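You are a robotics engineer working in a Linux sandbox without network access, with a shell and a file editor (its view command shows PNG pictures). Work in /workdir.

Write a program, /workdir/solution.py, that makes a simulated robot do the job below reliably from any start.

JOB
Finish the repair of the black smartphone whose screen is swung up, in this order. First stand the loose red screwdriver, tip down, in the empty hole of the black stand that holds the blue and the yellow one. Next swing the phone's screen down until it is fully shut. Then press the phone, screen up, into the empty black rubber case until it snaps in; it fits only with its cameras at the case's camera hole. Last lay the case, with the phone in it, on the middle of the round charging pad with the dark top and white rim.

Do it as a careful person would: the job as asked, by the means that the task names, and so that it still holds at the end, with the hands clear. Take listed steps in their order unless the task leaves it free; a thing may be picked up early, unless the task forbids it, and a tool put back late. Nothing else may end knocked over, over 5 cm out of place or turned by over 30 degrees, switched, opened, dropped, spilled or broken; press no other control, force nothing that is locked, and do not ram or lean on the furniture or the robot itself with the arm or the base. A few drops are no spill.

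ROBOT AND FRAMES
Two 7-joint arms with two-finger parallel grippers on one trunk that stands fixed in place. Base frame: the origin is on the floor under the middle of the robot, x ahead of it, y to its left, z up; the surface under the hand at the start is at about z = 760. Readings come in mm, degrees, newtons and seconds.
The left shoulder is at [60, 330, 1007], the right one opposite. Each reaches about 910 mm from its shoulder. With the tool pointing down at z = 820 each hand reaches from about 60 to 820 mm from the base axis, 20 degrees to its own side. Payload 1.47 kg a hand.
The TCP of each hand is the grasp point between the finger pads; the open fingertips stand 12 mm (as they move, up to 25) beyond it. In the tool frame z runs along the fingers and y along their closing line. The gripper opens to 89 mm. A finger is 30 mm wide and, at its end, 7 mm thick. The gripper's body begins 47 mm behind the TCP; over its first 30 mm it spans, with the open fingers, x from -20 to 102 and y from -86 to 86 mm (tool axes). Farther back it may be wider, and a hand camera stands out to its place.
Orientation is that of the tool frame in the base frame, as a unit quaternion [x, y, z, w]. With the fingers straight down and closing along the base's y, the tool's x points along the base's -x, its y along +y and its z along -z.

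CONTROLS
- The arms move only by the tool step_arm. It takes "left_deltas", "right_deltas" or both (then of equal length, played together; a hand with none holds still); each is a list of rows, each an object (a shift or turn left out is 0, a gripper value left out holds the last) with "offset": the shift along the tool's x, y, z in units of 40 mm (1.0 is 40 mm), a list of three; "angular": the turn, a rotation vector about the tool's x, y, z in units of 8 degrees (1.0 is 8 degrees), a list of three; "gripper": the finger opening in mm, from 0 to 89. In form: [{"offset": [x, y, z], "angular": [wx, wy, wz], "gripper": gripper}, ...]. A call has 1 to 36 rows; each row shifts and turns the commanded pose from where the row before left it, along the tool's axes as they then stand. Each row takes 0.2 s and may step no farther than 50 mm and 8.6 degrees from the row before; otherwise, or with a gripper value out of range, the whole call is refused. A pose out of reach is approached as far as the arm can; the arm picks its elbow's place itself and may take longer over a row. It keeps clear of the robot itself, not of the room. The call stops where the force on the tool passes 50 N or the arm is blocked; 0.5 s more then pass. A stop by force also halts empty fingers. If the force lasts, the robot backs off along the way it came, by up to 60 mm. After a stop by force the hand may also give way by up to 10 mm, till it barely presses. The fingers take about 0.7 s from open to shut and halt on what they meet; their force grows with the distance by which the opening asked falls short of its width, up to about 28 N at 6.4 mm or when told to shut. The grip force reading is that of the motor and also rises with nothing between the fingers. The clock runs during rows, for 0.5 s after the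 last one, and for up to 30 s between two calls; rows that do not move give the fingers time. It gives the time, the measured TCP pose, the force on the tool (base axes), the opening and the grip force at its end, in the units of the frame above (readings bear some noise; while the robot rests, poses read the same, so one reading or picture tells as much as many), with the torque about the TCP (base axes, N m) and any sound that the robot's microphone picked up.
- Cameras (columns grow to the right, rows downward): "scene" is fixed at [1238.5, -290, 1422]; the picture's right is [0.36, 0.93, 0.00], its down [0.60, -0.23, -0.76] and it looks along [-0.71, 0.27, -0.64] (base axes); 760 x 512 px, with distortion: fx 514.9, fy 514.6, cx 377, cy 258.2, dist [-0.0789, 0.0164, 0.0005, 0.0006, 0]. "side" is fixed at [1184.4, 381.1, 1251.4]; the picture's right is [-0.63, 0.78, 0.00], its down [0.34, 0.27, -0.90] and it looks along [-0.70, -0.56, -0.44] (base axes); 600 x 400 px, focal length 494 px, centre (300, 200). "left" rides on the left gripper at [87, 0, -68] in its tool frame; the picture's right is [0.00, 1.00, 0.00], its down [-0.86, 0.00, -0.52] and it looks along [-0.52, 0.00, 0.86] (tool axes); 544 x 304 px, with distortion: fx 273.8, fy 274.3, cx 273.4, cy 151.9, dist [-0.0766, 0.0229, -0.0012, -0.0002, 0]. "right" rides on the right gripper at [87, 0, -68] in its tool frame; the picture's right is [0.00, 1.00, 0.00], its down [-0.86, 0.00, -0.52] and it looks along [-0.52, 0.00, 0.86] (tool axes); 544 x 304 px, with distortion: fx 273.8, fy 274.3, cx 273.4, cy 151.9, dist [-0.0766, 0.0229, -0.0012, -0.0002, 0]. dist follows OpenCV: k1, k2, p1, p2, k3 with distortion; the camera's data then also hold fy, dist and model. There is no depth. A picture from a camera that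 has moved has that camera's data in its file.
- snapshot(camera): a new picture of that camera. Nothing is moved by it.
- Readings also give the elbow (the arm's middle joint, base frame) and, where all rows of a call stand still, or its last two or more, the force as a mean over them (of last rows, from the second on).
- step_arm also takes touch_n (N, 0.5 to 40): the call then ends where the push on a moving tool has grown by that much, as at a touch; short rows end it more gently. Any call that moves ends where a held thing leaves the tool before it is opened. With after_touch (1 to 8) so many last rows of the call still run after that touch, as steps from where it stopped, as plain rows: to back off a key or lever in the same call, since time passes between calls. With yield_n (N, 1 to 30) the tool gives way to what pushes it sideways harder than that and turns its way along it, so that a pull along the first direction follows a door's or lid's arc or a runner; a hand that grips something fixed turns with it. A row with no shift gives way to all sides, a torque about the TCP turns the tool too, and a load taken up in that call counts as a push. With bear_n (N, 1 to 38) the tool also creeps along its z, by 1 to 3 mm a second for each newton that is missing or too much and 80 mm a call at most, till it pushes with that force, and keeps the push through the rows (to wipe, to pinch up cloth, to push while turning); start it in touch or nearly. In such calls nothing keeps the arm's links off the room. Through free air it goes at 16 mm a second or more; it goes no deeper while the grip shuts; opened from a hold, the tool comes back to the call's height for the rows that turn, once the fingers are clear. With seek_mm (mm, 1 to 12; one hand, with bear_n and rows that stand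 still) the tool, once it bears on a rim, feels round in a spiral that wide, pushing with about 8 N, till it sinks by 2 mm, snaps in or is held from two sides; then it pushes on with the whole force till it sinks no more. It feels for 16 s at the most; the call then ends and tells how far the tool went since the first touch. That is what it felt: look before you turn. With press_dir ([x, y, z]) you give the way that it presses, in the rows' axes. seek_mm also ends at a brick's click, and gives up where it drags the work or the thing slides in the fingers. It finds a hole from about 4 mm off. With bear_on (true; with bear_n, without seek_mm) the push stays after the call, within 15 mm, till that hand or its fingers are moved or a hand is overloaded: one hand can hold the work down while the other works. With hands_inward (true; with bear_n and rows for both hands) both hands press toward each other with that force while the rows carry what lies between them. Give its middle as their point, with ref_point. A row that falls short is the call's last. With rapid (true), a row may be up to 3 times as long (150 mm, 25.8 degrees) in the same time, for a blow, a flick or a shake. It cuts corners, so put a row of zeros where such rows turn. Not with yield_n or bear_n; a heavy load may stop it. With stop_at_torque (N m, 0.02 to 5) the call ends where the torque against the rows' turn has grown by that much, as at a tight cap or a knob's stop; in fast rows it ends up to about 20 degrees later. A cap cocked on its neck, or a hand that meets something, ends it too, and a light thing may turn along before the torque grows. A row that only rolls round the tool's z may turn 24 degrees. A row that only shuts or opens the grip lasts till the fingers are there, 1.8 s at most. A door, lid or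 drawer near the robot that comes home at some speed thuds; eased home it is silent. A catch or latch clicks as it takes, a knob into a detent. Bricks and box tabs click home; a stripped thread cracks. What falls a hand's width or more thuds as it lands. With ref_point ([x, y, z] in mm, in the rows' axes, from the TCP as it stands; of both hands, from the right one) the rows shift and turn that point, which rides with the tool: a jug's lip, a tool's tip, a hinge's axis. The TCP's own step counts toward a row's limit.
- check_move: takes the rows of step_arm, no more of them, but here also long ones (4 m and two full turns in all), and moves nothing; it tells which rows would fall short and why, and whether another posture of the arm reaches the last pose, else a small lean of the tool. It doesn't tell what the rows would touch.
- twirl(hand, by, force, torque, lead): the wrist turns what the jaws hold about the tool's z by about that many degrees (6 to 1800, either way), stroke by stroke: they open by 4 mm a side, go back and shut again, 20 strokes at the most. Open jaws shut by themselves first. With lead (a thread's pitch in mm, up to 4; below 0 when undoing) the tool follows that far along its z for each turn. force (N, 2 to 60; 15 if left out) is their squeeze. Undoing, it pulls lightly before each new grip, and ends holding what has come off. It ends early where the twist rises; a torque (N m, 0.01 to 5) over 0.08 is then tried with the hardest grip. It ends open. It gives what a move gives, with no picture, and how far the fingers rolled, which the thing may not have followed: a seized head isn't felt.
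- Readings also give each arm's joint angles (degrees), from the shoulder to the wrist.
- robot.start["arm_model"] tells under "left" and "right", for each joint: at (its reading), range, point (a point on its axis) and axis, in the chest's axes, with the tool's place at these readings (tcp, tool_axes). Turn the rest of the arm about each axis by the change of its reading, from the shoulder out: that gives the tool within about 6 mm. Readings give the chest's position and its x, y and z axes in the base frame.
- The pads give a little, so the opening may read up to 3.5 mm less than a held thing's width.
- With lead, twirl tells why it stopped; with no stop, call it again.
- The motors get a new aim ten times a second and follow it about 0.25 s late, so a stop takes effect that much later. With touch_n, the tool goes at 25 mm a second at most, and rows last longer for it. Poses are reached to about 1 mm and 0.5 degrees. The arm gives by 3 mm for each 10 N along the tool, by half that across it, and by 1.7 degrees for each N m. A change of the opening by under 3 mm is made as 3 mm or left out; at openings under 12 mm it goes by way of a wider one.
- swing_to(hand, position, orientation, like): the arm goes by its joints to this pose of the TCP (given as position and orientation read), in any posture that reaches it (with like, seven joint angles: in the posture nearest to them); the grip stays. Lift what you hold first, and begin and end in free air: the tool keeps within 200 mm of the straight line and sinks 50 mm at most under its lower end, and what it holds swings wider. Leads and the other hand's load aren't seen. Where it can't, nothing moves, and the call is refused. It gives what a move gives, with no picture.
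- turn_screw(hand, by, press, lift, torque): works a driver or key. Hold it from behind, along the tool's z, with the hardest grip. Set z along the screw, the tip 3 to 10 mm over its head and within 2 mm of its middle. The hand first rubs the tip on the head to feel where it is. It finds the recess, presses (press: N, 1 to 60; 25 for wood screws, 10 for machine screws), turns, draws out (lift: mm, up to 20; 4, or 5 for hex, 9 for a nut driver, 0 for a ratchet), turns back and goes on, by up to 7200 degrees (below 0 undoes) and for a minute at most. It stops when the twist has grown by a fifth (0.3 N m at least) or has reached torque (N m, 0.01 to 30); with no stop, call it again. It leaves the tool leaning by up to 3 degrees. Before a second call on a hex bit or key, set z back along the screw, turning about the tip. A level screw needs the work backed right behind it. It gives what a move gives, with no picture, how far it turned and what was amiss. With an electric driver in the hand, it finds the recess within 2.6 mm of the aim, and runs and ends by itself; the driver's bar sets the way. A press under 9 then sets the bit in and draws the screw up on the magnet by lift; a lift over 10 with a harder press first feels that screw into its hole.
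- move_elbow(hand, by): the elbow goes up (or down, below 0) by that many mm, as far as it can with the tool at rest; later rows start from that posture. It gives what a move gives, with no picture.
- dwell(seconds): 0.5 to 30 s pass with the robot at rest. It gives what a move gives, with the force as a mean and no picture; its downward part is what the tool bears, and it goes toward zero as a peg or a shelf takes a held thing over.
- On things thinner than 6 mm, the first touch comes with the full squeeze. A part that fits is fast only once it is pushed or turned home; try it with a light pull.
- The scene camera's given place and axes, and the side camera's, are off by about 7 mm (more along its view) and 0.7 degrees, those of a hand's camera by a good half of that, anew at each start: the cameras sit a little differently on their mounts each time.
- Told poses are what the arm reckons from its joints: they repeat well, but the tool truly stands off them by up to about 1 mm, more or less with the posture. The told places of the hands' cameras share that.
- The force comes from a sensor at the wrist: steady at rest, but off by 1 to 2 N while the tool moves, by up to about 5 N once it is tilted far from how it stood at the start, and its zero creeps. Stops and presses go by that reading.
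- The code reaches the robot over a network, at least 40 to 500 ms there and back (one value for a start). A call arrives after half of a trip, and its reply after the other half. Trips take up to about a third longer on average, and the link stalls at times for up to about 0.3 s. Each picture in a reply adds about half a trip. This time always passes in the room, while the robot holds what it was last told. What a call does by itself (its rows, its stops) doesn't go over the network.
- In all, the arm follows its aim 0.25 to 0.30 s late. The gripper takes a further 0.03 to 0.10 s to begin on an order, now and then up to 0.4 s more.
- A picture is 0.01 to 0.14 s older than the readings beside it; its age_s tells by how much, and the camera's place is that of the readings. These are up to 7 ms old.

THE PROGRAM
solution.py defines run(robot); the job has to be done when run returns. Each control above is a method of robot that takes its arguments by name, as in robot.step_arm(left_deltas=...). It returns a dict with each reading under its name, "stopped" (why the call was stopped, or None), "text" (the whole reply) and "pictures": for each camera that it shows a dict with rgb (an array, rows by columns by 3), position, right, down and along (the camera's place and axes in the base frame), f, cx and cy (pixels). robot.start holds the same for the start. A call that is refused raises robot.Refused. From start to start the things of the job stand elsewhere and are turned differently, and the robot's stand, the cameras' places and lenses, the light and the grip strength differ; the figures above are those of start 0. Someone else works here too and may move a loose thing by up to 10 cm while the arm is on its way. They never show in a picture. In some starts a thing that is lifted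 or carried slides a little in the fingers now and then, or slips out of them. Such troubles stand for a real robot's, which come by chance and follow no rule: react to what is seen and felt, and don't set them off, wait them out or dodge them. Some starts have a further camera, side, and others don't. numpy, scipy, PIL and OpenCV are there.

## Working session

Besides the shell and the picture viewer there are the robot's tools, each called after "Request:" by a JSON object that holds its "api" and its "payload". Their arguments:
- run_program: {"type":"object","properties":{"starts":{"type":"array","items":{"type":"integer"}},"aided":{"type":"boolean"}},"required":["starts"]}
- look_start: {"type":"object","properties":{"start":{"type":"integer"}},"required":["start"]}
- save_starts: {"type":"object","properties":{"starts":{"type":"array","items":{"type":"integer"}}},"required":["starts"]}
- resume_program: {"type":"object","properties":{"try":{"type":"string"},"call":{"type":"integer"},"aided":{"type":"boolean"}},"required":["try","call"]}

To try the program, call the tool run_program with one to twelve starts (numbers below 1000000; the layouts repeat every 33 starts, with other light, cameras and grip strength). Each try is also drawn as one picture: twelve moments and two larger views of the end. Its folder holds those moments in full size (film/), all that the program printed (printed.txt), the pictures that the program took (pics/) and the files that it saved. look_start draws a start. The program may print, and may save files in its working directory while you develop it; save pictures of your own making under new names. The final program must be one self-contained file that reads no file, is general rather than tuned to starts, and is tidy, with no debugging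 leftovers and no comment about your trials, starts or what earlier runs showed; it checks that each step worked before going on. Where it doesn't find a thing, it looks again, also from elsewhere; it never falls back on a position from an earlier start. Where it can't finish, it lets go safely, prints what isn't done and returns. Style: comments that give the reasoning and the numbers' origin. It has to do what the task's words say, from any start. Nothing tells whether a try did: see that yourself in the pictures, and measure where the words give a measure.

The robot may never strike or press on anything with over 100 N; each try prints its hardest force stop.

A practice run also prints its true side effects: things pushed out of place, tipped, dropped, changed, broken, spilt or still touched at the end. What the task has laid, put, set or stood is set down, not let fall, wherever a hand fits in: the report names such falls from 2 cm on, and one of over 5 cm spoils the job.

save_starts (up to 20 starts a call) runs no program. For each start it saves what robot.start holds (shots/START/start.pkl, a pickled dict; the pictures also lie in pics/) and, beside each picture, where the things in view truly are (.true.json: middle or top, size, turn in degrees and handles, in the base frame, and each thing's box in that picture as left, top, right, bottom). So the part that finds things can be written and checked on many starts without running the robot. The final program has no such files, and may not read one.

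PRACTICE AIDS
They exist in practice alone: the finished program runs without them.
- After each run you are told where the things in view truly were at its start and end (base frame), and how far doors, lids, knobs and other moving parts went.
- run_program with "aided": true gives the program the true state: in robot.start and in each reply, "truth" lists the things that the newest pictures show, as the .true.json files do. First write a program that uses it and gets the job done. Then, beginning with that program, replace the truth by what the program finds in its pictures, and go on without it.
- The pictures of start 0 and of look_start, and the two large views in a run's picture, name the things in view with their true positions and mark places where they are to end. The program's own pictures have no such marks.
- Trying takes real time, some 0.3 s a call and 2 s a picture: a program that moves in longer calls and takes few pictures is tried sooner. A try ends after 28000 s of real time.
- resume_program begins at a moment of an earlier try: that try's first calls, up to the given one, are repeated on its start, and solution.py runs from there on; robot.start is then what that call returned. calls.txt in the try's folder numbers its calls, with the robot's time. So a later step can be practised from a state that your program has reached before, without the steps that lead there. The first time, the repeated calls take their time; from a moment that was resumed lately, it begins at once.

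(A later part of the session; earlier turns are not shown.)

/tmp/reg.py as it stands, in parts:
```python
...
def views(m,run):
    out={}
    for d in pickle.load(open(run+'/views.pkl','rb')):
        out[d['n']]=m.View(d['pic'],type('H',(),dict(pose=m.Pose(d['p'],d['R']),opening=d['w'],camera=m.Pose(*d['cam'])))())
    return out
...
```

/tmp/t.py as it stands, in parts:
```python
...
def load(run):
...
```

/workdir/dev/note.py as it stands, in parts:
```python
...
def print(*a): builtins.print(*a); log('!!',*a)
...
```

Request:
{"api": "run_program", "payload": {"starts": [129,81,61,65,36,48,87,54], "aided": true}}

```text
start 129: the program ran to its end; ended at 171 s after 65 calls; force stops 0; side effects: none; picture: runs/049_start129/film.png
truly, at the start (base frame, mm): red precision screwdriver middle [573.0, 205.0, 766.0], turned -135.0 degrees; front driver stand hole top [404.0, -178.0, 764.0], turned -135.0 degrees; phone screen middle [530.0, 52.0, 804.0], turned to 95.0 degrees (shut 0.0, open 115.0); black phone case middle [355.0, -30.0, 765.0], turned 31.0 degrees; charging pad top [603.0, -219.0, 770.0], turned 35.0 degrees; blue precision screwdriver middle [428.0, -198.0, 819.0], turned -135.0 degrees; yellow precision screwdriver middle [447.0, -218.0, 819.0], turned -135.0 degrees; black phone battery middle [500.0, 87.0, 763.0], turned -143.0 degrees; black smartphone middle [507.0, 82.0, 763.0], turned -143.0 degrees; black driver stand middle [424.0, -198.0, 781.0], turned -135.0 degrees; screen connector middle [524.0, 72.0, 764.0], turned to 0.0 degrees (shut 0.0, open 45.0); battery connector middle [507.0, 59.0, 764.0], turned to 0.0 degrees (shut 0.0, open 45.0); black speaker module middle [490.0, -87.0, 772.0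], turned 163.0 degrees; red phone battery middle [486.0, -84.0, 768.0], turned -139.0 degrees; opened phone middle [493.0, -92.0, 767.0], turned -139.0 degrees; case side button middle [311.0, -10.0, 765.0], slid to -0.0 (shut 0.0, open 1.0)
truly, at the end (base frame, mm): red precision screwdriver middle [402.0, -178.0, 819.0], turned 71.0 degrees; front driver stand hole top [404.0, -178.0, 764.0], turned -135.0 degrees; phone screen middle [530.0, 52.0, 804.0], turned to 95.0 degrees (shut 0.0, open 115.0); black phone case middle [355.0, -30.0, 765.0], turned 31.0 degrees; charging pad top [603.0, -219.0, 770.0], turned 35.0 degrees; yellow precision screwdriver middle [447.0, -218.0, 819.0], turned -135.0 degrees; blue precision screwdriver middle [427.0, -198.0, 819.0], turned -135.0 degrees; black driver stand middle [424.0, -198.0, 781.0], turned -135.0 degrees; wireless charging pad plug middle [601.0, -346.0, 772.0], turned -135.0 degrees
truly, parts that move: phone screen turns from 0 (shut) to 115 (open) degrees: 95 at the start, 95 to 95 on the way, 95 at the end; screen connector turns from 0 (shut) to 45 (open) degrees: 0 at the start, 0 to 0 on the way, 0 at the end; battery connector turns from 0 (shut) to 45 (open) degrees: 0 at the start, 0 to 0 on the way, 0 at the end; case side button slides from 0 (shut) to 1 (open) mm: -0 at the start, -0 to -0 on the way, -0 at the end; right mouse button slides from 0 (shut) to 1 (open) mm: -0 at the start, -0 to -0 on the way, -0 at the end; left mouse button slides from 0 (shut) to 1 (open) mm: -0 at the start, -0 to -0 on the way, -0 at the end

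start 81: the program ran to its end; ended at 254 s after 122 calls; force stops 0; side effects: none; picture: runs/049_start81/film.png
truly, at the start (base frame, mm): red precision screwdriver middle [310.0, 350.0, 766.0], turned -90.0 degrees; front driver stand hole top [462.0, -40.0, 764.0], turned -90.0 degrees; phone screen middle [388.0, 211.0, 804.0], turned to 95.0 degrees (shut 0.0, open 115.0); black phone case middle [298.0, 9.0, 765.0], turned -72.0 degrees; charging pad top [632.0, 70.0, 770.0], turned 174.0 degrees; blue precision screwdriver middle [492.0, -38.0, 819.0], turned -90.0 degrees; yellow precision screwdriver middle [520.0, -38.0, 819.0], turned -90.0 degrees; black driver stand middle [490.0, -40.0, 781.0], turned -90.0 degrees; grey loudspeaker middle [519.0, 50.0, 763.0], turned -90.0 degrees; clear zip bag middle [540.0, 57.0, 765.0], its own corners [[469.0, 61.0, 775.0], [502.0, -4.0, 767.0], [612.0, 53.0, 761.0], [578.0, 118.0, 763.0]], 100% lying open; wireless charging pad cord middle [626.0, 31.0, 785.0]; black speaker module middle [458.0, 85.0, 772.0], turned -152.0 degrees; opened phone middle [463.0, 83.0, 767.0], turned -94.0 degrees; red phone battery middle [453.0, 84.0, 768.0], turned -94.0 degrees; black sub board middle [529.0, 90.0, 762.0], turned -90.0 degrees; flat screen pouch middle [463.0, 84.0, 762.0], turned -89.0 degrees
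truly, at the end (base frame, mm): red precision screwdriver middle [459.0, -38.0, 819.0], turned 63.0 degrees; front driver stand hole top [462.0, -40.0, 764.0], turned -90.0 degrees; phone screen middle [388.0, 211.0, 804.0], turned to 95.0 degrees (shut 0.0, open 115.0); black phone case middle [298.0, 9.0, 765.0], turned -72.0 degrees; charging pad top [632.0, 70.0, 770.0], turned 174.0 degrees; right mouse button middle [348.0, 540.0, 780.0], slid to -0.0 (shut 0.0, open 1.0); black computer mouse middle [324.0, 523.0, 777.0], turned -112.0 degrees; microscope head middle [438.0, 741.0, 972.0], slid to -0.0 (shut 0.0, open 50.0); left mouse button middle [321.0, 551.0, 781.0], slid to -0.0 (shut 0.0, open 1.0); mouse wheel middle [335.0, 550.0, 778.0], turned to -0.0 degrees (shut 0.0, open 360.0); patterned cloth scrap middle [319.0, 500.0, 760.0], its own corners [[305.0, 575.0, 760.0], [251.0, 464.0, 760.0], [334.0, 424.0, 760.0], [388.0, 535.0, 760.0]], 100% lying open; black card tray middle [482.0, 414.0, 772.0], turned -19.0 degrees; stripped phone chassis middle [479.0, 456.0, 769.0], turned -88.0 degrees; green main board middle [489.0, 462.0, 772.0], turned -110.0 degrees; white paper slip middle [461.0, 420.0, 760.0], its own corners [[424.0, 492.0, 760.0], [413.0, 356.0, 760.0], [497.0, 349.0, 760.0], [508.0, 485.0, 760.0]], 100% lying open; black back cover middle [470.0, 438.0, 763.0], turned -86.0 degrees
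truly, parts that move: phone screen turns from 0 (shut) to 115 (open) degrees: 95 at the start, 95 to 95 on the way, 95 at the end; right mouse button slides from 0 (shut) to 1 (open) mm: -0 at the start, -0 to -0 on the way, -0 at the end; left mouse button slides from 0 (shut) to 1 (open) mm: -0 at the start, -0 to -0 on the way, -0 at the end; microscope head slides from 0 (shut) to 50 (open) mm: -0 at the start, -0 to -0 on the way, -0 at the end; mouse wheel turns from 0 (shut) to 360 (open) degrees: -0 at the start, -0 to -0 on the way, -0 at the end; battery connector turns from 0 (shut) to 45 (open) degrees: 0 at the start, 0 to 0 on the way, 0 at the end; screen connector turns from 0 (shut) to 45 (open) degrees: 0 at the start, 0 to 0 on the way, 0 at the end

start 61: the program ran to its end; ended at 163 s after 61 calls; force stops 0; side effects: none; picture: runs/049_start61/film.png
truly, at the start (base frame, mm): red precision screwdriver middle [260.0, 550.0, 766.0], turned -90.0 degrees; front driver stand hole top [412.0, 160.0, 764.0], turned -90.0 degrees; phone screen middle [338.0, 411.0, 804.0], turned to 95.0 degrees (shut 0.0, open 115.0); black phone case middle [300.0, 205.0, 765.0], turned -83.0 degrees; charging pad top [581.0, 274.0, 770.0], turned 38.0 degrees; blue precision screwdriver middle [442.0, 162.0, 819.0], turned -90.0 degrees; yellow precision screwdriver middle [470.0, 162.0, 819.0], turned -90.0 degrees; black driver stand middle [440.0, 160.0, 781.0], turned -90.0 degrees; black phone battery middle [292.0, 415.0, 763.0], turned -98.0 degrees; screen connector middle [320.0, 422.0, 764.0], turned to 0.0 degrees (shut 0.0, open 45.0); black smartphone middle [300.0, 416.0, 763.0], turned -98.0 degrees; battery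 connector middle [317.0, 400.0, 764.0], turned to 0.0 degrees (shut 0.0, open 45.0); masking tape piece middle [438.0, 452.0, 777.0], turned -90.0 degrees; masking tape piece middle [438.0, 474.0, 777.0], turned -90.0 degrees; silver bubble pouch middle [414.0, 463.0, 761.0], turned -88.0 degrees; taped screen pouch middle [439.0, 460.0, 773.0], turned -89.0 degrees
truly, at the end (base frame, mm): red precision screwdriver middle [409.0, 158.0, 819.0], turned 115.0 degrees; front driver stand hole top [412.0, 160.0, 764.0], turned -90.0 degrees; phone screen middle [338.0, 411.0, 804.0], turned to 95.0 degrees (shut 0.0, open 115.0); black phone case middle [300.0, 205.0, 765.0], turned -83.0 degrees; charging pad top [581.0, 274.0, 770.0], turned 38.0 degrees; masking tape piece middle [438.0, 452.0, 777.0], turned -90.0 degrees; masking tape piece middle [438.0, 474.0, 777.0], turned -90.0 degrees; phone power key middle [339.0, 439.0, 763.0], slid to -0.0 (shut 0.0, open 1.0); masking tape piece middle [451.0, 448.0, 777.0], turned -90.0 degrees; taped screen pouch middle [439.0, 460.0, 773.0], turned -89.0 degrees; black smartphone middle [300.0, 416.0, 763.0], turned -98.0 degrees; navy screen pouch middle [430.0, 464.0, 766.0], turned -88.0 degrees; black phone battery middle [292.0, 415.0, 763.0], turned -98.0 degrees; silver bubble pouch middle [414.0, 463.0, 761.0], turned -88.0 degrees; brown flex cable middle [470.0, 357.0, 762.0], turned -90.0 degrees; black speaker module middle [408.0, 285.0, 772.0], turned -152.0 degrees
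truly, parts that move: phone screen turns from 0 (shut) to 115 (open) degrees: 95 at the start, 95 to 95 on the way, 95 at the end; screen connector turns from 0 (shut) to 45 (open) degrees: 0 at the start, 0 to 0 on the way, 0 at the end; battery connector turns from 0 (shut) to 45 (open) degrees: 0 at the start, 0 to 0 on the way, 0 at the end; case side button slides from 0 (shut) to 1 (open) mm: -0 at the start, -0 to -0 on the way, -0 at the end; right mouse button slides from 0 (shut) to 1 (open) mm: -0 at the start, -0 to -0 on the way, -0 at the end; left mouse button slides from 0 (shut) to 1 (open) mm: -0 at the start, -0 to -0 on the way, -0 at the end; mouse wheel turns from 0 (shut) to 360 (open) degrees: -0 at the start, -0 to -0 on the way, -0 at the end; phone power key slides from 0 (shut) to 1 (open) mm: -0 at the start, -0 to -0 on the way, -0 at the end

start 65: the program ran to its end; ended at 227 s after 88 calls; force stops 0; side effects: none; picture: runs/049_start65/film.png
truly, at the start (base frame, mm): red precision screwdriver middle [608.0, 241.0, 766.0], turned -135.0 degrees; front driver stand hole top [440.0, -143.0, 764.0], turned -135.0 degrees; phone screen middle [565.0, 88.0, 804.0], turned to 95.0 degrees (shut 0.0, open 115.0); black phone case middle [385.0, 13.0, 765.0], turned 0.0 degrees; charging pad top [640.0, -182.0, 770.0], turned 180.0 degrees; blue precision screwdriver middle [463.0, -163.0, 819.0], turned -135.0 degrees; yellow precision screwdriver middle [483.0, -182.0, 819.0], turned -135.0 degrees; black driver stand middle [460.0, -163.0, 781.0], turned -135.0 degrees; black phone battery middle [535.0, 122.0, 763.0], turned -143.0 degrees; black smartphone middle [542.0, 118.0, 763.0], turned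 -143.0 degrees; grey loudspeaker middle [544.0, -120.0, 763.0], turned -135.0 degrees; screen connector middle [560.0, 108.0, 764.0], turned to 0.0 degrees (shut 0.0, open 45.0); battery connector middle [543.0, 94.0, 764.0], turned to 0.0 degrees (shut 0.0, open 45.0); wireless charging pad cord middle [582.0, -225.0, 784.0]; black speaker module middle [525.0, -51.0, 772.0], turned 163.0 degrees; clear zip bag middle [565.0, -128.0, 766.0], its own corners [[518.0, -74.0, 774.0], [495.0, -144.0, 768.0], [612.0, -182.0, 761.0], [634.0, -111.0, 762.0]], 100% lying open
truly, at the end (base frame, mm): red precision screwdriver middle [437.0, -145.0, 819.0], turned 36.0 degrees; front driver stand hole top [440.0, -143.0, 764.0], turned -135.0 degrees; phone screen middle [565.0, 88.0, 804.0], turned to 95.0 degrees (shut 0.0, open 115.0); black phone case middle [385.0, 13.0, 765.0], turned 0.0 degrees; charging pad top [640.0, -182.0, 770.0], turned 180.0 degrees; yellow precision screwdriver middle [483.0, -182.0, 819.0], turned -135.0 degrees; blue precision screwdriver middle [463.0, -163.0, 819.0], turned -135.0 degrees; black driver stand middle [460.0, -163.0, 781.0], turned -135.0 degrees; wireless charging pad plug middle [636.0, -311.0, 772.0], turned -135.0 degrees; wireless charging pad cord middle [582.0, -225.0, 784.0]
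truly, parts that move: phone screen turns from 0 (shut) to 115 (open) degrees: 95 at the start, 95 to 95 on the way, 95 at the end; screen connector turns from 0 (shut) to 45 (open) degrees: 0 at the start, 0 to 0 on the way, 0 at the end; battery connector turns from 0 (shut) to 45 (open) degrees: 0 at the start, 0 to 0 on the way, 0 at the end; right mouse button slides from 0 (shut) to 1 (open) mm: -0 at the start, -0 to -0 on the way, -0 at the end; left mouse button slides from 0 (shut) to 1 (open) mm: -0 at the start, -0 to -0 on the way, -0 at the end; mouse wheel turns from 0 (shut) to 360 (open) degrees: -0 at the start, -0 to -0 on the way, -0 at the end
Trying to stand the red screwdriver in its hole: the red screwdriver is not where it was.

start 36: the program ran to its end; ended at 163 s after 82 calls; force stops 0; side effects: none; picture: runs/049_start36/film.png
truly, at the start (base frame, mm): red precision screwdriver middle [310.0, 550.0, 766.0], turned -90.0 degrees; front driver stand hole top [462.0, 160.0, 764.0], turned -90.0 degrees; phone screen middle [388.0, 411.0, 804.0], turned to 95.0 degrees (shut 0.0, open 115.0); black phone case middle [350.0, 205.0, 765.0], turned -83.0 degrees; charging pad top [627.0, 225.0, 770.0], turned 177.0 degrees; blue precision screwdriver middle [492.0, 162.0, 819.0], turned -90.0 degrees; yellow precision screwdriver middle [520.0, 162.0, 819.0], turned -90.0 degrees; black driver stand middle [490.0, 160.0, 781.0], turned -90.0 degrees; screen connector middle [370.0, 422.0, 764.0], turned to 0.0 degrees (shut 0.0, open 45.0); black phone battery middle [342.0, 415.0, 763.0], turned -98.0 degrees; black smartphone middle [350.0, 416.0, 763.0], turned -98.0 degrees; battery connector middle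 [367.0, 400.0, 764.0], turned to 0.0 degrees (shut 0.0, open 45.0); wireless charging pad cord middle [619.0, 211.0, 791.0]; masking tape piece middle [488.0, 452.0, 777.0], turned -90.0 degrees; masking tape piece middle [488.0, 474.0, 777.0], turned -90.0 degrees; case side button middle [385.0, 237.0, 765.0], slid to -0.0 (shut 0.0, open 1.0)
truly, at the end (base frame, mm): red precision screwdriver middle [465.0, 162.0, 819.0], turned 115.0 degrees; front driver stand hole top [462.0, 160.0, 764.0], turned -90.0 degrees; phone screen middle [388.0, 411.0, 804.0], turned to 95.0 degrees (shut 0.0, open 115.0); black phone case middle [350.0, 205.0, 765.0], turned -83.0 degrees; charging pad top [627.0, 225.0, 770.0], turned 177.0 degrees; screen connector middle [370.0, 422.0, 764.0], turned to 0.0 degrees (shut 0.0, open 45.0); black phone battery middle [342.0, 415.0, 763.0], turned -98.0 degrees; phone power key middle [389.0, 439.0, 763.0], slid to -0.0 (shut 0.0, open 1.0); black smartphone middle [350.0, 416.0, 763.0], turned -98.0 degrees; battery connector middle [367.0, 400.0, 764.0], turned to 0.0 degrees (shut 0.0, open 45.0); masking tape piece middle [488.0, 452.0, 777.0], turned -90.0 degrees; masking tape piece middle [488.0, 474.0, 777.0], turned -90.0 degrees; taped screen pouch middle [489.0, 460.0, 773.0], turned -89.0 degrees; masking tape piece middle [501.0, 448.0, 777.0], turned -90.0 degrees; silver bubble pouch middle [464.0, 463.0, 761.0], turned -88.0 degrees; navy screen pouch middle [480.0, 464.0, 766.0], turned -88.0 degrees
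truly, parts that move: phone screen turns from 0 (shut) to 115 (open) degrees: 95 at the start, 95 to 95 on the way, 95 at the end; screen connector turns from 0 (shut) to 45 (open) degrees: 0 at the start, 0 to 0 on the way, 0 at the end; battery connector turns from 0 (shut) to 45 (open) degrees: 0 at the start, 0 to 0 on the way, 0 at the end; case side button slides from 0 (shut) to 1 (open) mm: -0 at the start, -0 to -0 on the way, -0 at the end; right mouse button slides from 0 (shut) to 1 (open) mm: -0 at the start, -0 to -0 on the way, -0 at the end; left mouse button slides from 0 (shut) to 1 (open) mm: -0 at the start, -0 to -0 on the way, -0 at the end; mouse wheel turns from 0 (shut) to 360 (open) degrees: -0 at the start, -0 to -0 on the way, -0 at the end; phone power key slides from 0 (shut) to 1 (open) mm: -0 at the start, -0 to -0 on the way, -0 at the end

start 48: the program ran to its end; ended at 858 s after 337 calls; force stops 0; side effects: driver on the floor; picture: runs/049_start48/film.png
truly, at the start (base frame, mm): red precision screwdriver middle [310.0, 350.0, 766.0], turned -90.0 degrees; front driver stand hole top [462.0, -40.0, 764.0], turned -90.0 degrees; phone screen middle [388.0, 211.0, 804.0], turned to 95.0 degrees (shut 0.0, open 115.0); black phone case middle [298.0, 9.0, 765.0], turned -72.0 degrees; charging pad top [632.0, 70.0, 770.0], turned 174.0 degrees; blue precision screwdriver middle [492.0, -38.0, 819.0], turned -90.0 degrees; yellow precision screwdriver middle [520.0, -38.0, 819.0], turned -90.0 degrees; black driver stand middle [490.0, -40.0, 781.0], turned -90.0 degrees; black speaker module middle [458.0, 85.0, 772.0], turned -152.0 degrees; grey loudspeaker middle [519.0, 50.0, 763.0], turned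 -90.0 degrees; red phone battery middle [453.0, 84.0, 768.0], turned -94.0 degrees; opened phone middle [463.0, 83.0, 767.0], turned -94.0 degrees; clear zip bag middle [540.0, 57.0, 765.0], its own corners [[469.0, 61.0, 775.0], [502.0, -4.0, 767.0], [612.0, 53.0, 761.0], [578.0, 118.0, 763.0]], 100% lying open; flat screen pouch middle [463.0, 84.0, 762.0], turned -89.0 degrees; black sub board middle [529.0, 90.0, 762.0], turned -90.0 degrees; wireless charging pad cord middle [626.0, 31.0, 785.0]
truly, at the end (base frame, mm): red precision screwdriver middle [544.0, 411.0, 6.0], turned -42.0 degrees; front driver stand hole top [462.0, -40.0, 764.0], turned -90.0 degrees; phone screen middle [388.0, 211.0, 804.0], turned to 95.0 degrees (shut 0.0, open 115.0); black phone case middle [298.0, 9.0, 765.0], turned -72.0 degrees; charging pad top [632.0, 70.0, 770.0], turned 174.0 degrees; right mouse button middle [348.0, 540.0, 780.0], slid to -0.0 (shut 0.0, open 1.0); black computer mouse middle [324.0, 523.0, 777.0], turned -112.0 degrees; left mouse button middle [321.0, 551.0, 781.0], slid to -0.0 (shut 0.0, open 1.0); microscope head middle [438.0, 741.0, 972.0], slid to -0.0 (shut 0.0, open 50.0); mouse wheel middle [335.0, 550.0, 778.0], turned to -0.0 degrees (shut 0.0, open 360.0); patterned cloth scrap middle [319.0, 500.0, 760.0], its own corners [[305.0, 575.0, 760.0], [251.0, 464.0, 760.0], [334.0, 424.0, 760.0], [388.0, 535.0, 760.0]], 100% lying open; black card tray middle [482.0, 414.0, 772.0], turned -19.0 degrees; stripped phone chassis middle [479.0, 456.0, 769.0], turned -88.0 degrees; green main board middle [489.0, 462.0, 772.0], turned -110.0 degrees; white paper slip middle [461.0, 420.0, 760.0], its own corners [[424.0, 492.0, 760.0],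 [413.0, 356.0, 760.0], [497.0, 349.0, 760.0], [508.0, 485.0, 760.0]], 100% lying open; black back cover middle [470.0, 438.0, 763.0], turned -86.0 degrees
truly, parts that move: phone screen turns from 0 (shut) to 115 (open) degrees: 95 at the start, 95 to 95 on the way, 95 at the end; right mouse button slides from 0 (shut) to 1 (open) mm: -0 at the start, -0 to -0 on the way, -0 at the end; left mouse button slides from 0 (shut) to 1 (open) mm: -0 at the start, -0 to -0 on the way, -0 at the end; microscope head slides from 0 (shut) to 50 (open) mm: -0 at the start, -0 to -0 on the way, -0 at the end; mouse wheel turns from 0 (shut) to 360 (open) degrees: -0 at the start, -0 to -0 on the way, -0 at the end; battery connector turns from 0 (shut) to 45 (open) degrees: 0 at the start, 0 to 0 on the way, 0 at the end; screen connector turns from 0 (shut) to 45 (open) degrees: 0 at the start, 0 to 0 on the way, 0 at the end; alcohol pump dish slides from 0 (shut) to 6 (open) mm: -0 at the start, -0 to -0 on the way, -0 at the end
Trying to stand the red screwdriver in its hole: the red screwdriver slipped out of the fingers.
Trying to stand the red screwdriver in its hole: the red screwdriver is nowhere to be seen.
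Trying to stand the red screwdriver in its hole: the red screwdriver is nowhere to be seen.
Trying to stand the red screwdriver in its hole: the red screwdriver is nowhere to be seen.
Trying to stand the red screwdriver in its hole: the red screwdriver is nowhere to be seen.
Trying to stand the red screwdriver in its hole: the red screwdriver is nowhere to be seen.
Trying to stand the red screwdriver in its hole: the red screwdriver is nowhere to be seen.
Trying to stand the red screwdriver in its hole: the red screwdriver is nowhere to be seen.
Trying to stand the red screwdriver in its hole: the red screwdriver is nowhere to be seen.
Trying to stand the red screwdriver in its hole: the red screwdriver is nowhere to be seen.
Not done: stand the red screwdriver in its hole.

start 87: the program ran to its end; ended at 166 s after 65 calls; force stops 0; side effects: none; picture: runs/049_start87/film.png
truly, at the start (base frame, mm): red precision screwdriver middle [573.0, 205.0, 766.0], turned -135.0 degrees; front driver stand hole top [404.0, -178.0, 764.0], turned -135.0 degrees; phone screen middle [530.0, 52.0, 804.0], turned to 95.0 degrees (shut 0.0, open 115.0); black phone case middle [314.0, -41.0, 765.0], turned 56.0 degrees; charging pad top [603.0, -219.0, 770.0], turned 35.0 degrees; blue precision screwdriver middle [428.0, -198.0, 819.0], turned -135.0 degrees; yellow precision screwdriver middle [447.0, -218.0, 819.0], turned -135.0 degrees; black driver stand middle [424.0, -198.0, 781.0], turned -135.0 degrees; black speaker module middle [490.0, -87.0, 772.0], turned 163.0 degrees; grey loudspeaker middle [509.0, -155.0, 763.0], turned -135.0 degrees; red phone battery middle [486.0, -84.0, 768.0], turned -139.0 degrees; opened phone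 middle [493.0, -92.0, 767.0], turned -139.0 degrees; clear zip bag middle [531.0, -162.0, 766.0], its own corners [[484.0, -108.0, 774.0], [461.0, -178.0, 769.0], [575.0, -217.0, 760.0], [601.0, -148.0, 762.0]], 100% lying open; flat screen pouch middle [494.0, -91.0, 762.0], turned -134.0 degrees; black sub board middle [544.0, -133.0, 762.0], turned -135.0 degrees; grey earpiece flex middle [561.0, -150.0, 762.0], turned -135.0 degrees
truly, at the end (base frame, mm): red precision screwdriver middle [407.0, -178.0, 819.0], turned 70.0 degrees; front driver stand hole top [405.0, -178.0, 764.0], turned -135.0 degrees; phone screen middle [530.0, 52.0, 804.0], turned to 95.0 degrees (shut 0.0, open 115.0); black phone case middle [314.0, -41.0, 765.0], turned 56.0 degrees; charging pad top [603.0, -219.0, 770.0], turned 35.0 degrees; yellow precision screwdriver middle [447.0, -218.0, 819.0], turned -135.0 degrees; blue precision screwdriver middle [428.0, -198.0, 819.0], turned -135.0 degrees; black driver stand middle [424.0, -198.0, 781.0], turned -135.0 degrees; wireless charging pad plug middle [601.0, -346.0, 772.0], turned -135.0 degrees; salmon soldering mat middle [546.0, 620.0, 761.0], turned -135.0 degrees; blue repaired board middle [608.0, 594.0, 764.0], turned -123.0 degrees
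truly, parts that move: phone screen turns from 0 (shut) to 115 (open) degrees: 95 at the start, 95 to 95 on the way, 95 at the end; screen connector turns from 0 (shut) to 45 (open) degrees: 0 at the start, 0 to 0 on the way, 0 at the end; battery connector turns from 0 (shut) to 45 (open) degrees: 0 at the start, 0 to 0 on the way, 0 at the end; right mouse button slides from 0 (shut) to 1 (open) mm: -0 at the start, -0 to -0 on the way, -0 at the end; case side button slides from 0 (shut) to 1 (open) mm: -0 at the start, -0 to -0 on the way, -0 at the end

start 54: the program ran to its end; ended at 195 s after 65 calls; force stops 0; side effects: none; picture: runs/049_start54/film.png
truly, at the start (base frame, mm): red precision screwdriver middle [573.0, 205.0, 766.0], turned -135.0 degrees; front driver stand hole top [404.0, -178.0, 764.0], turned -135.0 degrees; phone screen middle [530.0, 52.0, 804.0], turned to 95.0 degrees (shut 0.0, open 115.0); black phone case middle [314.0, -41.0, 765.0], turned 56.0 degrees; charging pad top [603.0, -219.0, 770.0], turned 35.0 degrees; yellow precision screwdriver middle [447.0, -218.0, 819.0], turned -135.0 degrees; blue precision screwdriver middle [428.0, -198.0, 819.0], turned -135.0 degrees; black driver stand middle [424.0, -198.0, 781.0], turned -135.0 degrees; black phone battery middle [500.0, 87.0, 763.0], turned -143.0 degrees; black smartphone middle [507.0, 82.0, 763.0], turned -143.0 degrees; grey loudspeaker middle [509.0, -155.0, 763.0], turned -135.0 degrees; clear zip bag middle [531.0, -162.0, 766.0], its own corners [[484.0, -108.0, 774.0], [461.0, -178.0, 769.0], [575.0, -217.0, 760.0], [601.0, -148.0, 762.0]], 100% lying open; battery connector middle [507.0, 59.0, 764.0], turned to 0.0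 degrees (shut 0.0, open 45.0); screen connector middle [524.0, 72.0, 764.0], turned to 0.0 degrees (shut 0.0, open 45.0); wireless charging pad cord middle [617.0, -255.0, 782.0]; black sub board middle [544.0, -133.0, 762.0], turned -135.0 degrees
truly, at the end (base frame, mm): red precision screwdriver middle [405.0, -183.0, 819.0], turned 69.0 degrees; front driver stand hole top [405.0, -178.0, 764.0], turned -135.0 degrees; phone screen middle [530.0, 52.0, 804.0], turned to 95.0 degrees (shut 0.0, open 115.0); black phone case middle [314.0, -41.0, 765.0], turned 56.0 degrees; charging pad top [603.0, -219.0, 770.0], turned 35.0 degrees; yellow precision screwdriver middle [447.0, -218.0, 819.0], turned -135.0 degrees; blue precision screwdriver middle [428.0, -198.0, 819.0], turned -135.0 degrees; black driver stand middle [424.0, -198.0, 781.0], turned -135.0 degrees; wireless charging pad plug middle [601.0, -346.0, 772.0], turned -135.0 degrees; salmon soldering mat middle [546.0, 620.0, 761.0], turned -135.0 degrees
truly, parts that move: phone screen turns from 0 (shut) to 115 (open) degrees: 95 at the start, 95 to 95 on the way, 95 at the end; battery connector turns from 0 (shut) to 45 (open) degrees: 0 at the start, 0 to 0 on the way, 0 at the end; screen connector turns from 0 (shut) to 45 (open) degrees: 0 at the start, 0 to 0 on the way, 0 at the end; right mouse button slides from 0 (shut) to 1 (open) mm: -0 at the start, -0 to -0 on the way, -0 at the end; case side button slides from 0 (shut) to 1 (open) mm: -0 at the start, -0 to -0 on the way, -0 at the end
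```

```bash
cd /workdir; grep -v -E "guess|sockets|choose|short" runs/049_start48/log.txt | sed -E 's/  +/ /g' | cut -c1-170 | head -40; ls runs/049_start48/film | head -20; for r in runs/049_*; do python3 -c "
import pickle,sys
t=pickle.load(open('$r/views.pkl','rb'))[-1]['truth']['red precision screwdriver']; print('$r',t['tilt'])"; done
```

```text
t51 #26 recognise screwdriver stand [489.9 -40.2 760. ] yaw -0.1 ERR [ -0.1 -0.2 -18. ] -0.1 tilt 0/0 2 0.65
t80 #31 recognise open phone [350.7 215.6 760. ] yaw 82.1 ERR [ 0.7 -1.4 -0. ] 0.1 tilt 0/0 2 0.28
t104 #35 recognise red screwdriver [310.7 349.5 760. ] yaw -179.9 ERR [ 0.7 -0.5 -0. ] 0.1 tilt 90/0 2 0.74
t172 #81 close_in red screwdriver [310.1 349.5 760. ] yaw 179.7 ERR [ 0.1 -0.5 0. ] -0.3 tilt 90/0 0.93
t174 #83 close_in red screwdriver [309.9 349.5 760. ] yaw 179.9 ERR [-0.1 -0.5 0. ] -0.1 tilt 90/0 0.93
t180 #101 carry 1 179.87 False [0, 0, 0, 0]
t184 #102 STOP stopped in row 8 (right hand): the held thing left the tool; the commanded pose is now the measured 
t184 #102 heard thud, thud
t184 #102 !! Trying to stand the red screwdriver in its hole: the red screwdriver slipped out of the fingers.
t185 #103 heard thud
t192 #108 recognise screwdriver stand [489.9 -40. 760. ] yaw -0.1 ERR [ -0.1 -0. -18. ] -0.1 tilt 0/0 2 0.63
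t205 #113 recognise red screwdriver [241.2 434.1 760. ] yaw -14.8 ERR [-302.8 23.1 760. ] 117.2 tilt 90/0 2 0.0
t224 #117 recognise red screwdriver [211.6 437.7 760. ] yaw -41.6 ERR [-332.4 26.7 760. ] 90.4 tilt 90/0 2 0.0
t322 #161 !! Trying to stand the red screwdriver in its hole: the red screwdriver is nowhere to be seen.
t334 #165 recognise screwdriver stand [489.7 -40.3 760. ] yaw 0.1 ERR [ -0.3 -0.3 -18. ] 0.1 tilt 0/0 2 0.62
t346 #170 recognise red screwdriver [241.9 433.4 760. ] yaw -18.1 ERR [-302.1 22.4 760. ] 113.9 tilt 90/-0 2 0.0
t364 #174 recognise red screwdriver [218.7 407.8 760. ] yaw 82.2 ERR [-325.3 -3.2 760. ] -145.8 tilt 90/0 2 0.0
t447 #218 !! Trying to stand the red screwdriver in its hole: the red screwdriver is nowhere to be seen.
t459 #222 recognise screwdriver stand [489.9 -40.3 760. ] yaw 0.1 ERR [ -0.1 -0.3 -18. ] 0.1 tilt 0/0 2 0.64
t471 #227 recognise red screwdriver [241.5 433.8 760. ] yaw -15.1 ERR [-302.5 22.8 760. ] 116.9 tilt 90/-0 2 0.0
t490 #231 recognise red screwdriver [212.4 438.2 760. ] yaw -40.8 ERR [-331.6 27.2 760. ] 91.2 tilt 90/0 2 0.0
t540 #253 !! Trying to stand the red screwdriver in its hole: the red screwdriver is nowhere to be seen.
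t553 #257 recognise screwdriver stand [489.8 -40.3 760. ] yaw -0.1 ERR [ -0.2 -0.3 -18. ] -0.1 tilt 0/0 2 0.63
t566 #262 recognise red screwdriver [240.1 433. 760. ] yaw -14.5 ERR [-303.9 22. 760. ] 117.5 tilt 90/-0 2 0.0
t583 #266 recognise red screwdriver [212.8 438.5 760. ] yaw -41.4 ERR [-331.2 27.5 760. ] 90.6 tilt 90/0 2 0.0
t583 #266 !! Trying to stand the red screwdriver in its hole: the red screwdriver is nowhere to be seen.
t606 #271 recognise screwdriver stand [489.7 -40.1 760. ] yaw 0.0 ERR [ -0.3 -0.1 -18. ] 0.0 tilt 0/0 2 0.64
t619 #276 recognise red screwdriver [241.8 433.8 760. ] yaw -16.1 ERR [-302.2 22.8 760. ] 115.9 tilt 90/-0 2 0.0
t637 #280 recognise red screwdriver [221. 412. 760.] yaw 83.4 ERR [-323. 1. 760.] -144.6 tilt 90/-0 2 0.0
t637 #280 !! Trying to stand the red screwdriver in its hole: the red screwdriver is nowhere to be seen.
t659 #285 recognise screwdriver stand [489.8 -40.4 760. ] yaw -0.0 ERR [ -0.2 -0.4 -18. ] -0.0 tilt 0/0 2 0.66
t671 #290 recognise red screwdriver [241.5 434.4 760. ] yaw -14.9 ERR [-302.5 23.4 760. ] 117.1 tilt 90/-0 2 0.0
t689 #294 recognise red screwdriver [211.5 438.7 760. ] yaw -40.9 ERR [-332.5 27.7 760. ] 91.1 tilt 90/0 2 0.0
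t689 #294 !! Trying to stand the red screwdriver in its hole: the red screwdriver is nowhere to be seen.
t712 #299 recognise screwdriver stand [489.8 -40. 760. ] yaw 0.0 ERR [ -0.2 -0. -18. ] 0.0 tilt 0/0 2 0.65
t723 #304 recognise red screwdriver [241.1 434. 760. ] yaw -15.9 ERR [-302.9 23. 760. ] 116.1 tilt 90/-0 2 0.0
t740 #308 recognise red screwdriver [225.2 403.5 760.6] yaw 101.6 ERR [-318.9 -7.5 760.6] -126.4 tilt 90/-0 2 0.0
t740 #308 !! Trying to stand the red screwdriver in its hole: the red screwdriver is nowhere to be seen.
t762 #313 recognise screwdriver stand [489.3 -40.2 760. ] yaw 0.0 ERR [ -0.7 -0.2 -18. ] 0.0 tilt 0/0 2 0.64
t775 #318 recognise red screwdriver [241.8 433.8 760. ] yaw -15.3 ERR [-302.2 22.8 760. ] 116.7 tilt 90/-0 2 0.0
00_0s.png
01_27s.png
02_80s.png
03_127s.png
04_161s.png
05_205s.png
06_275s.png
07_360s.png
08_455s.png
09_540s.png
10_689s.png
11_858s.png
runs/049_start129 0
runs/049_start36 4
runs/049_start48 90
runs/049_start54 8
runs/049_start61 4
runs/049_start65 8
runs/049_start81 4
runs/049_start87 2
```

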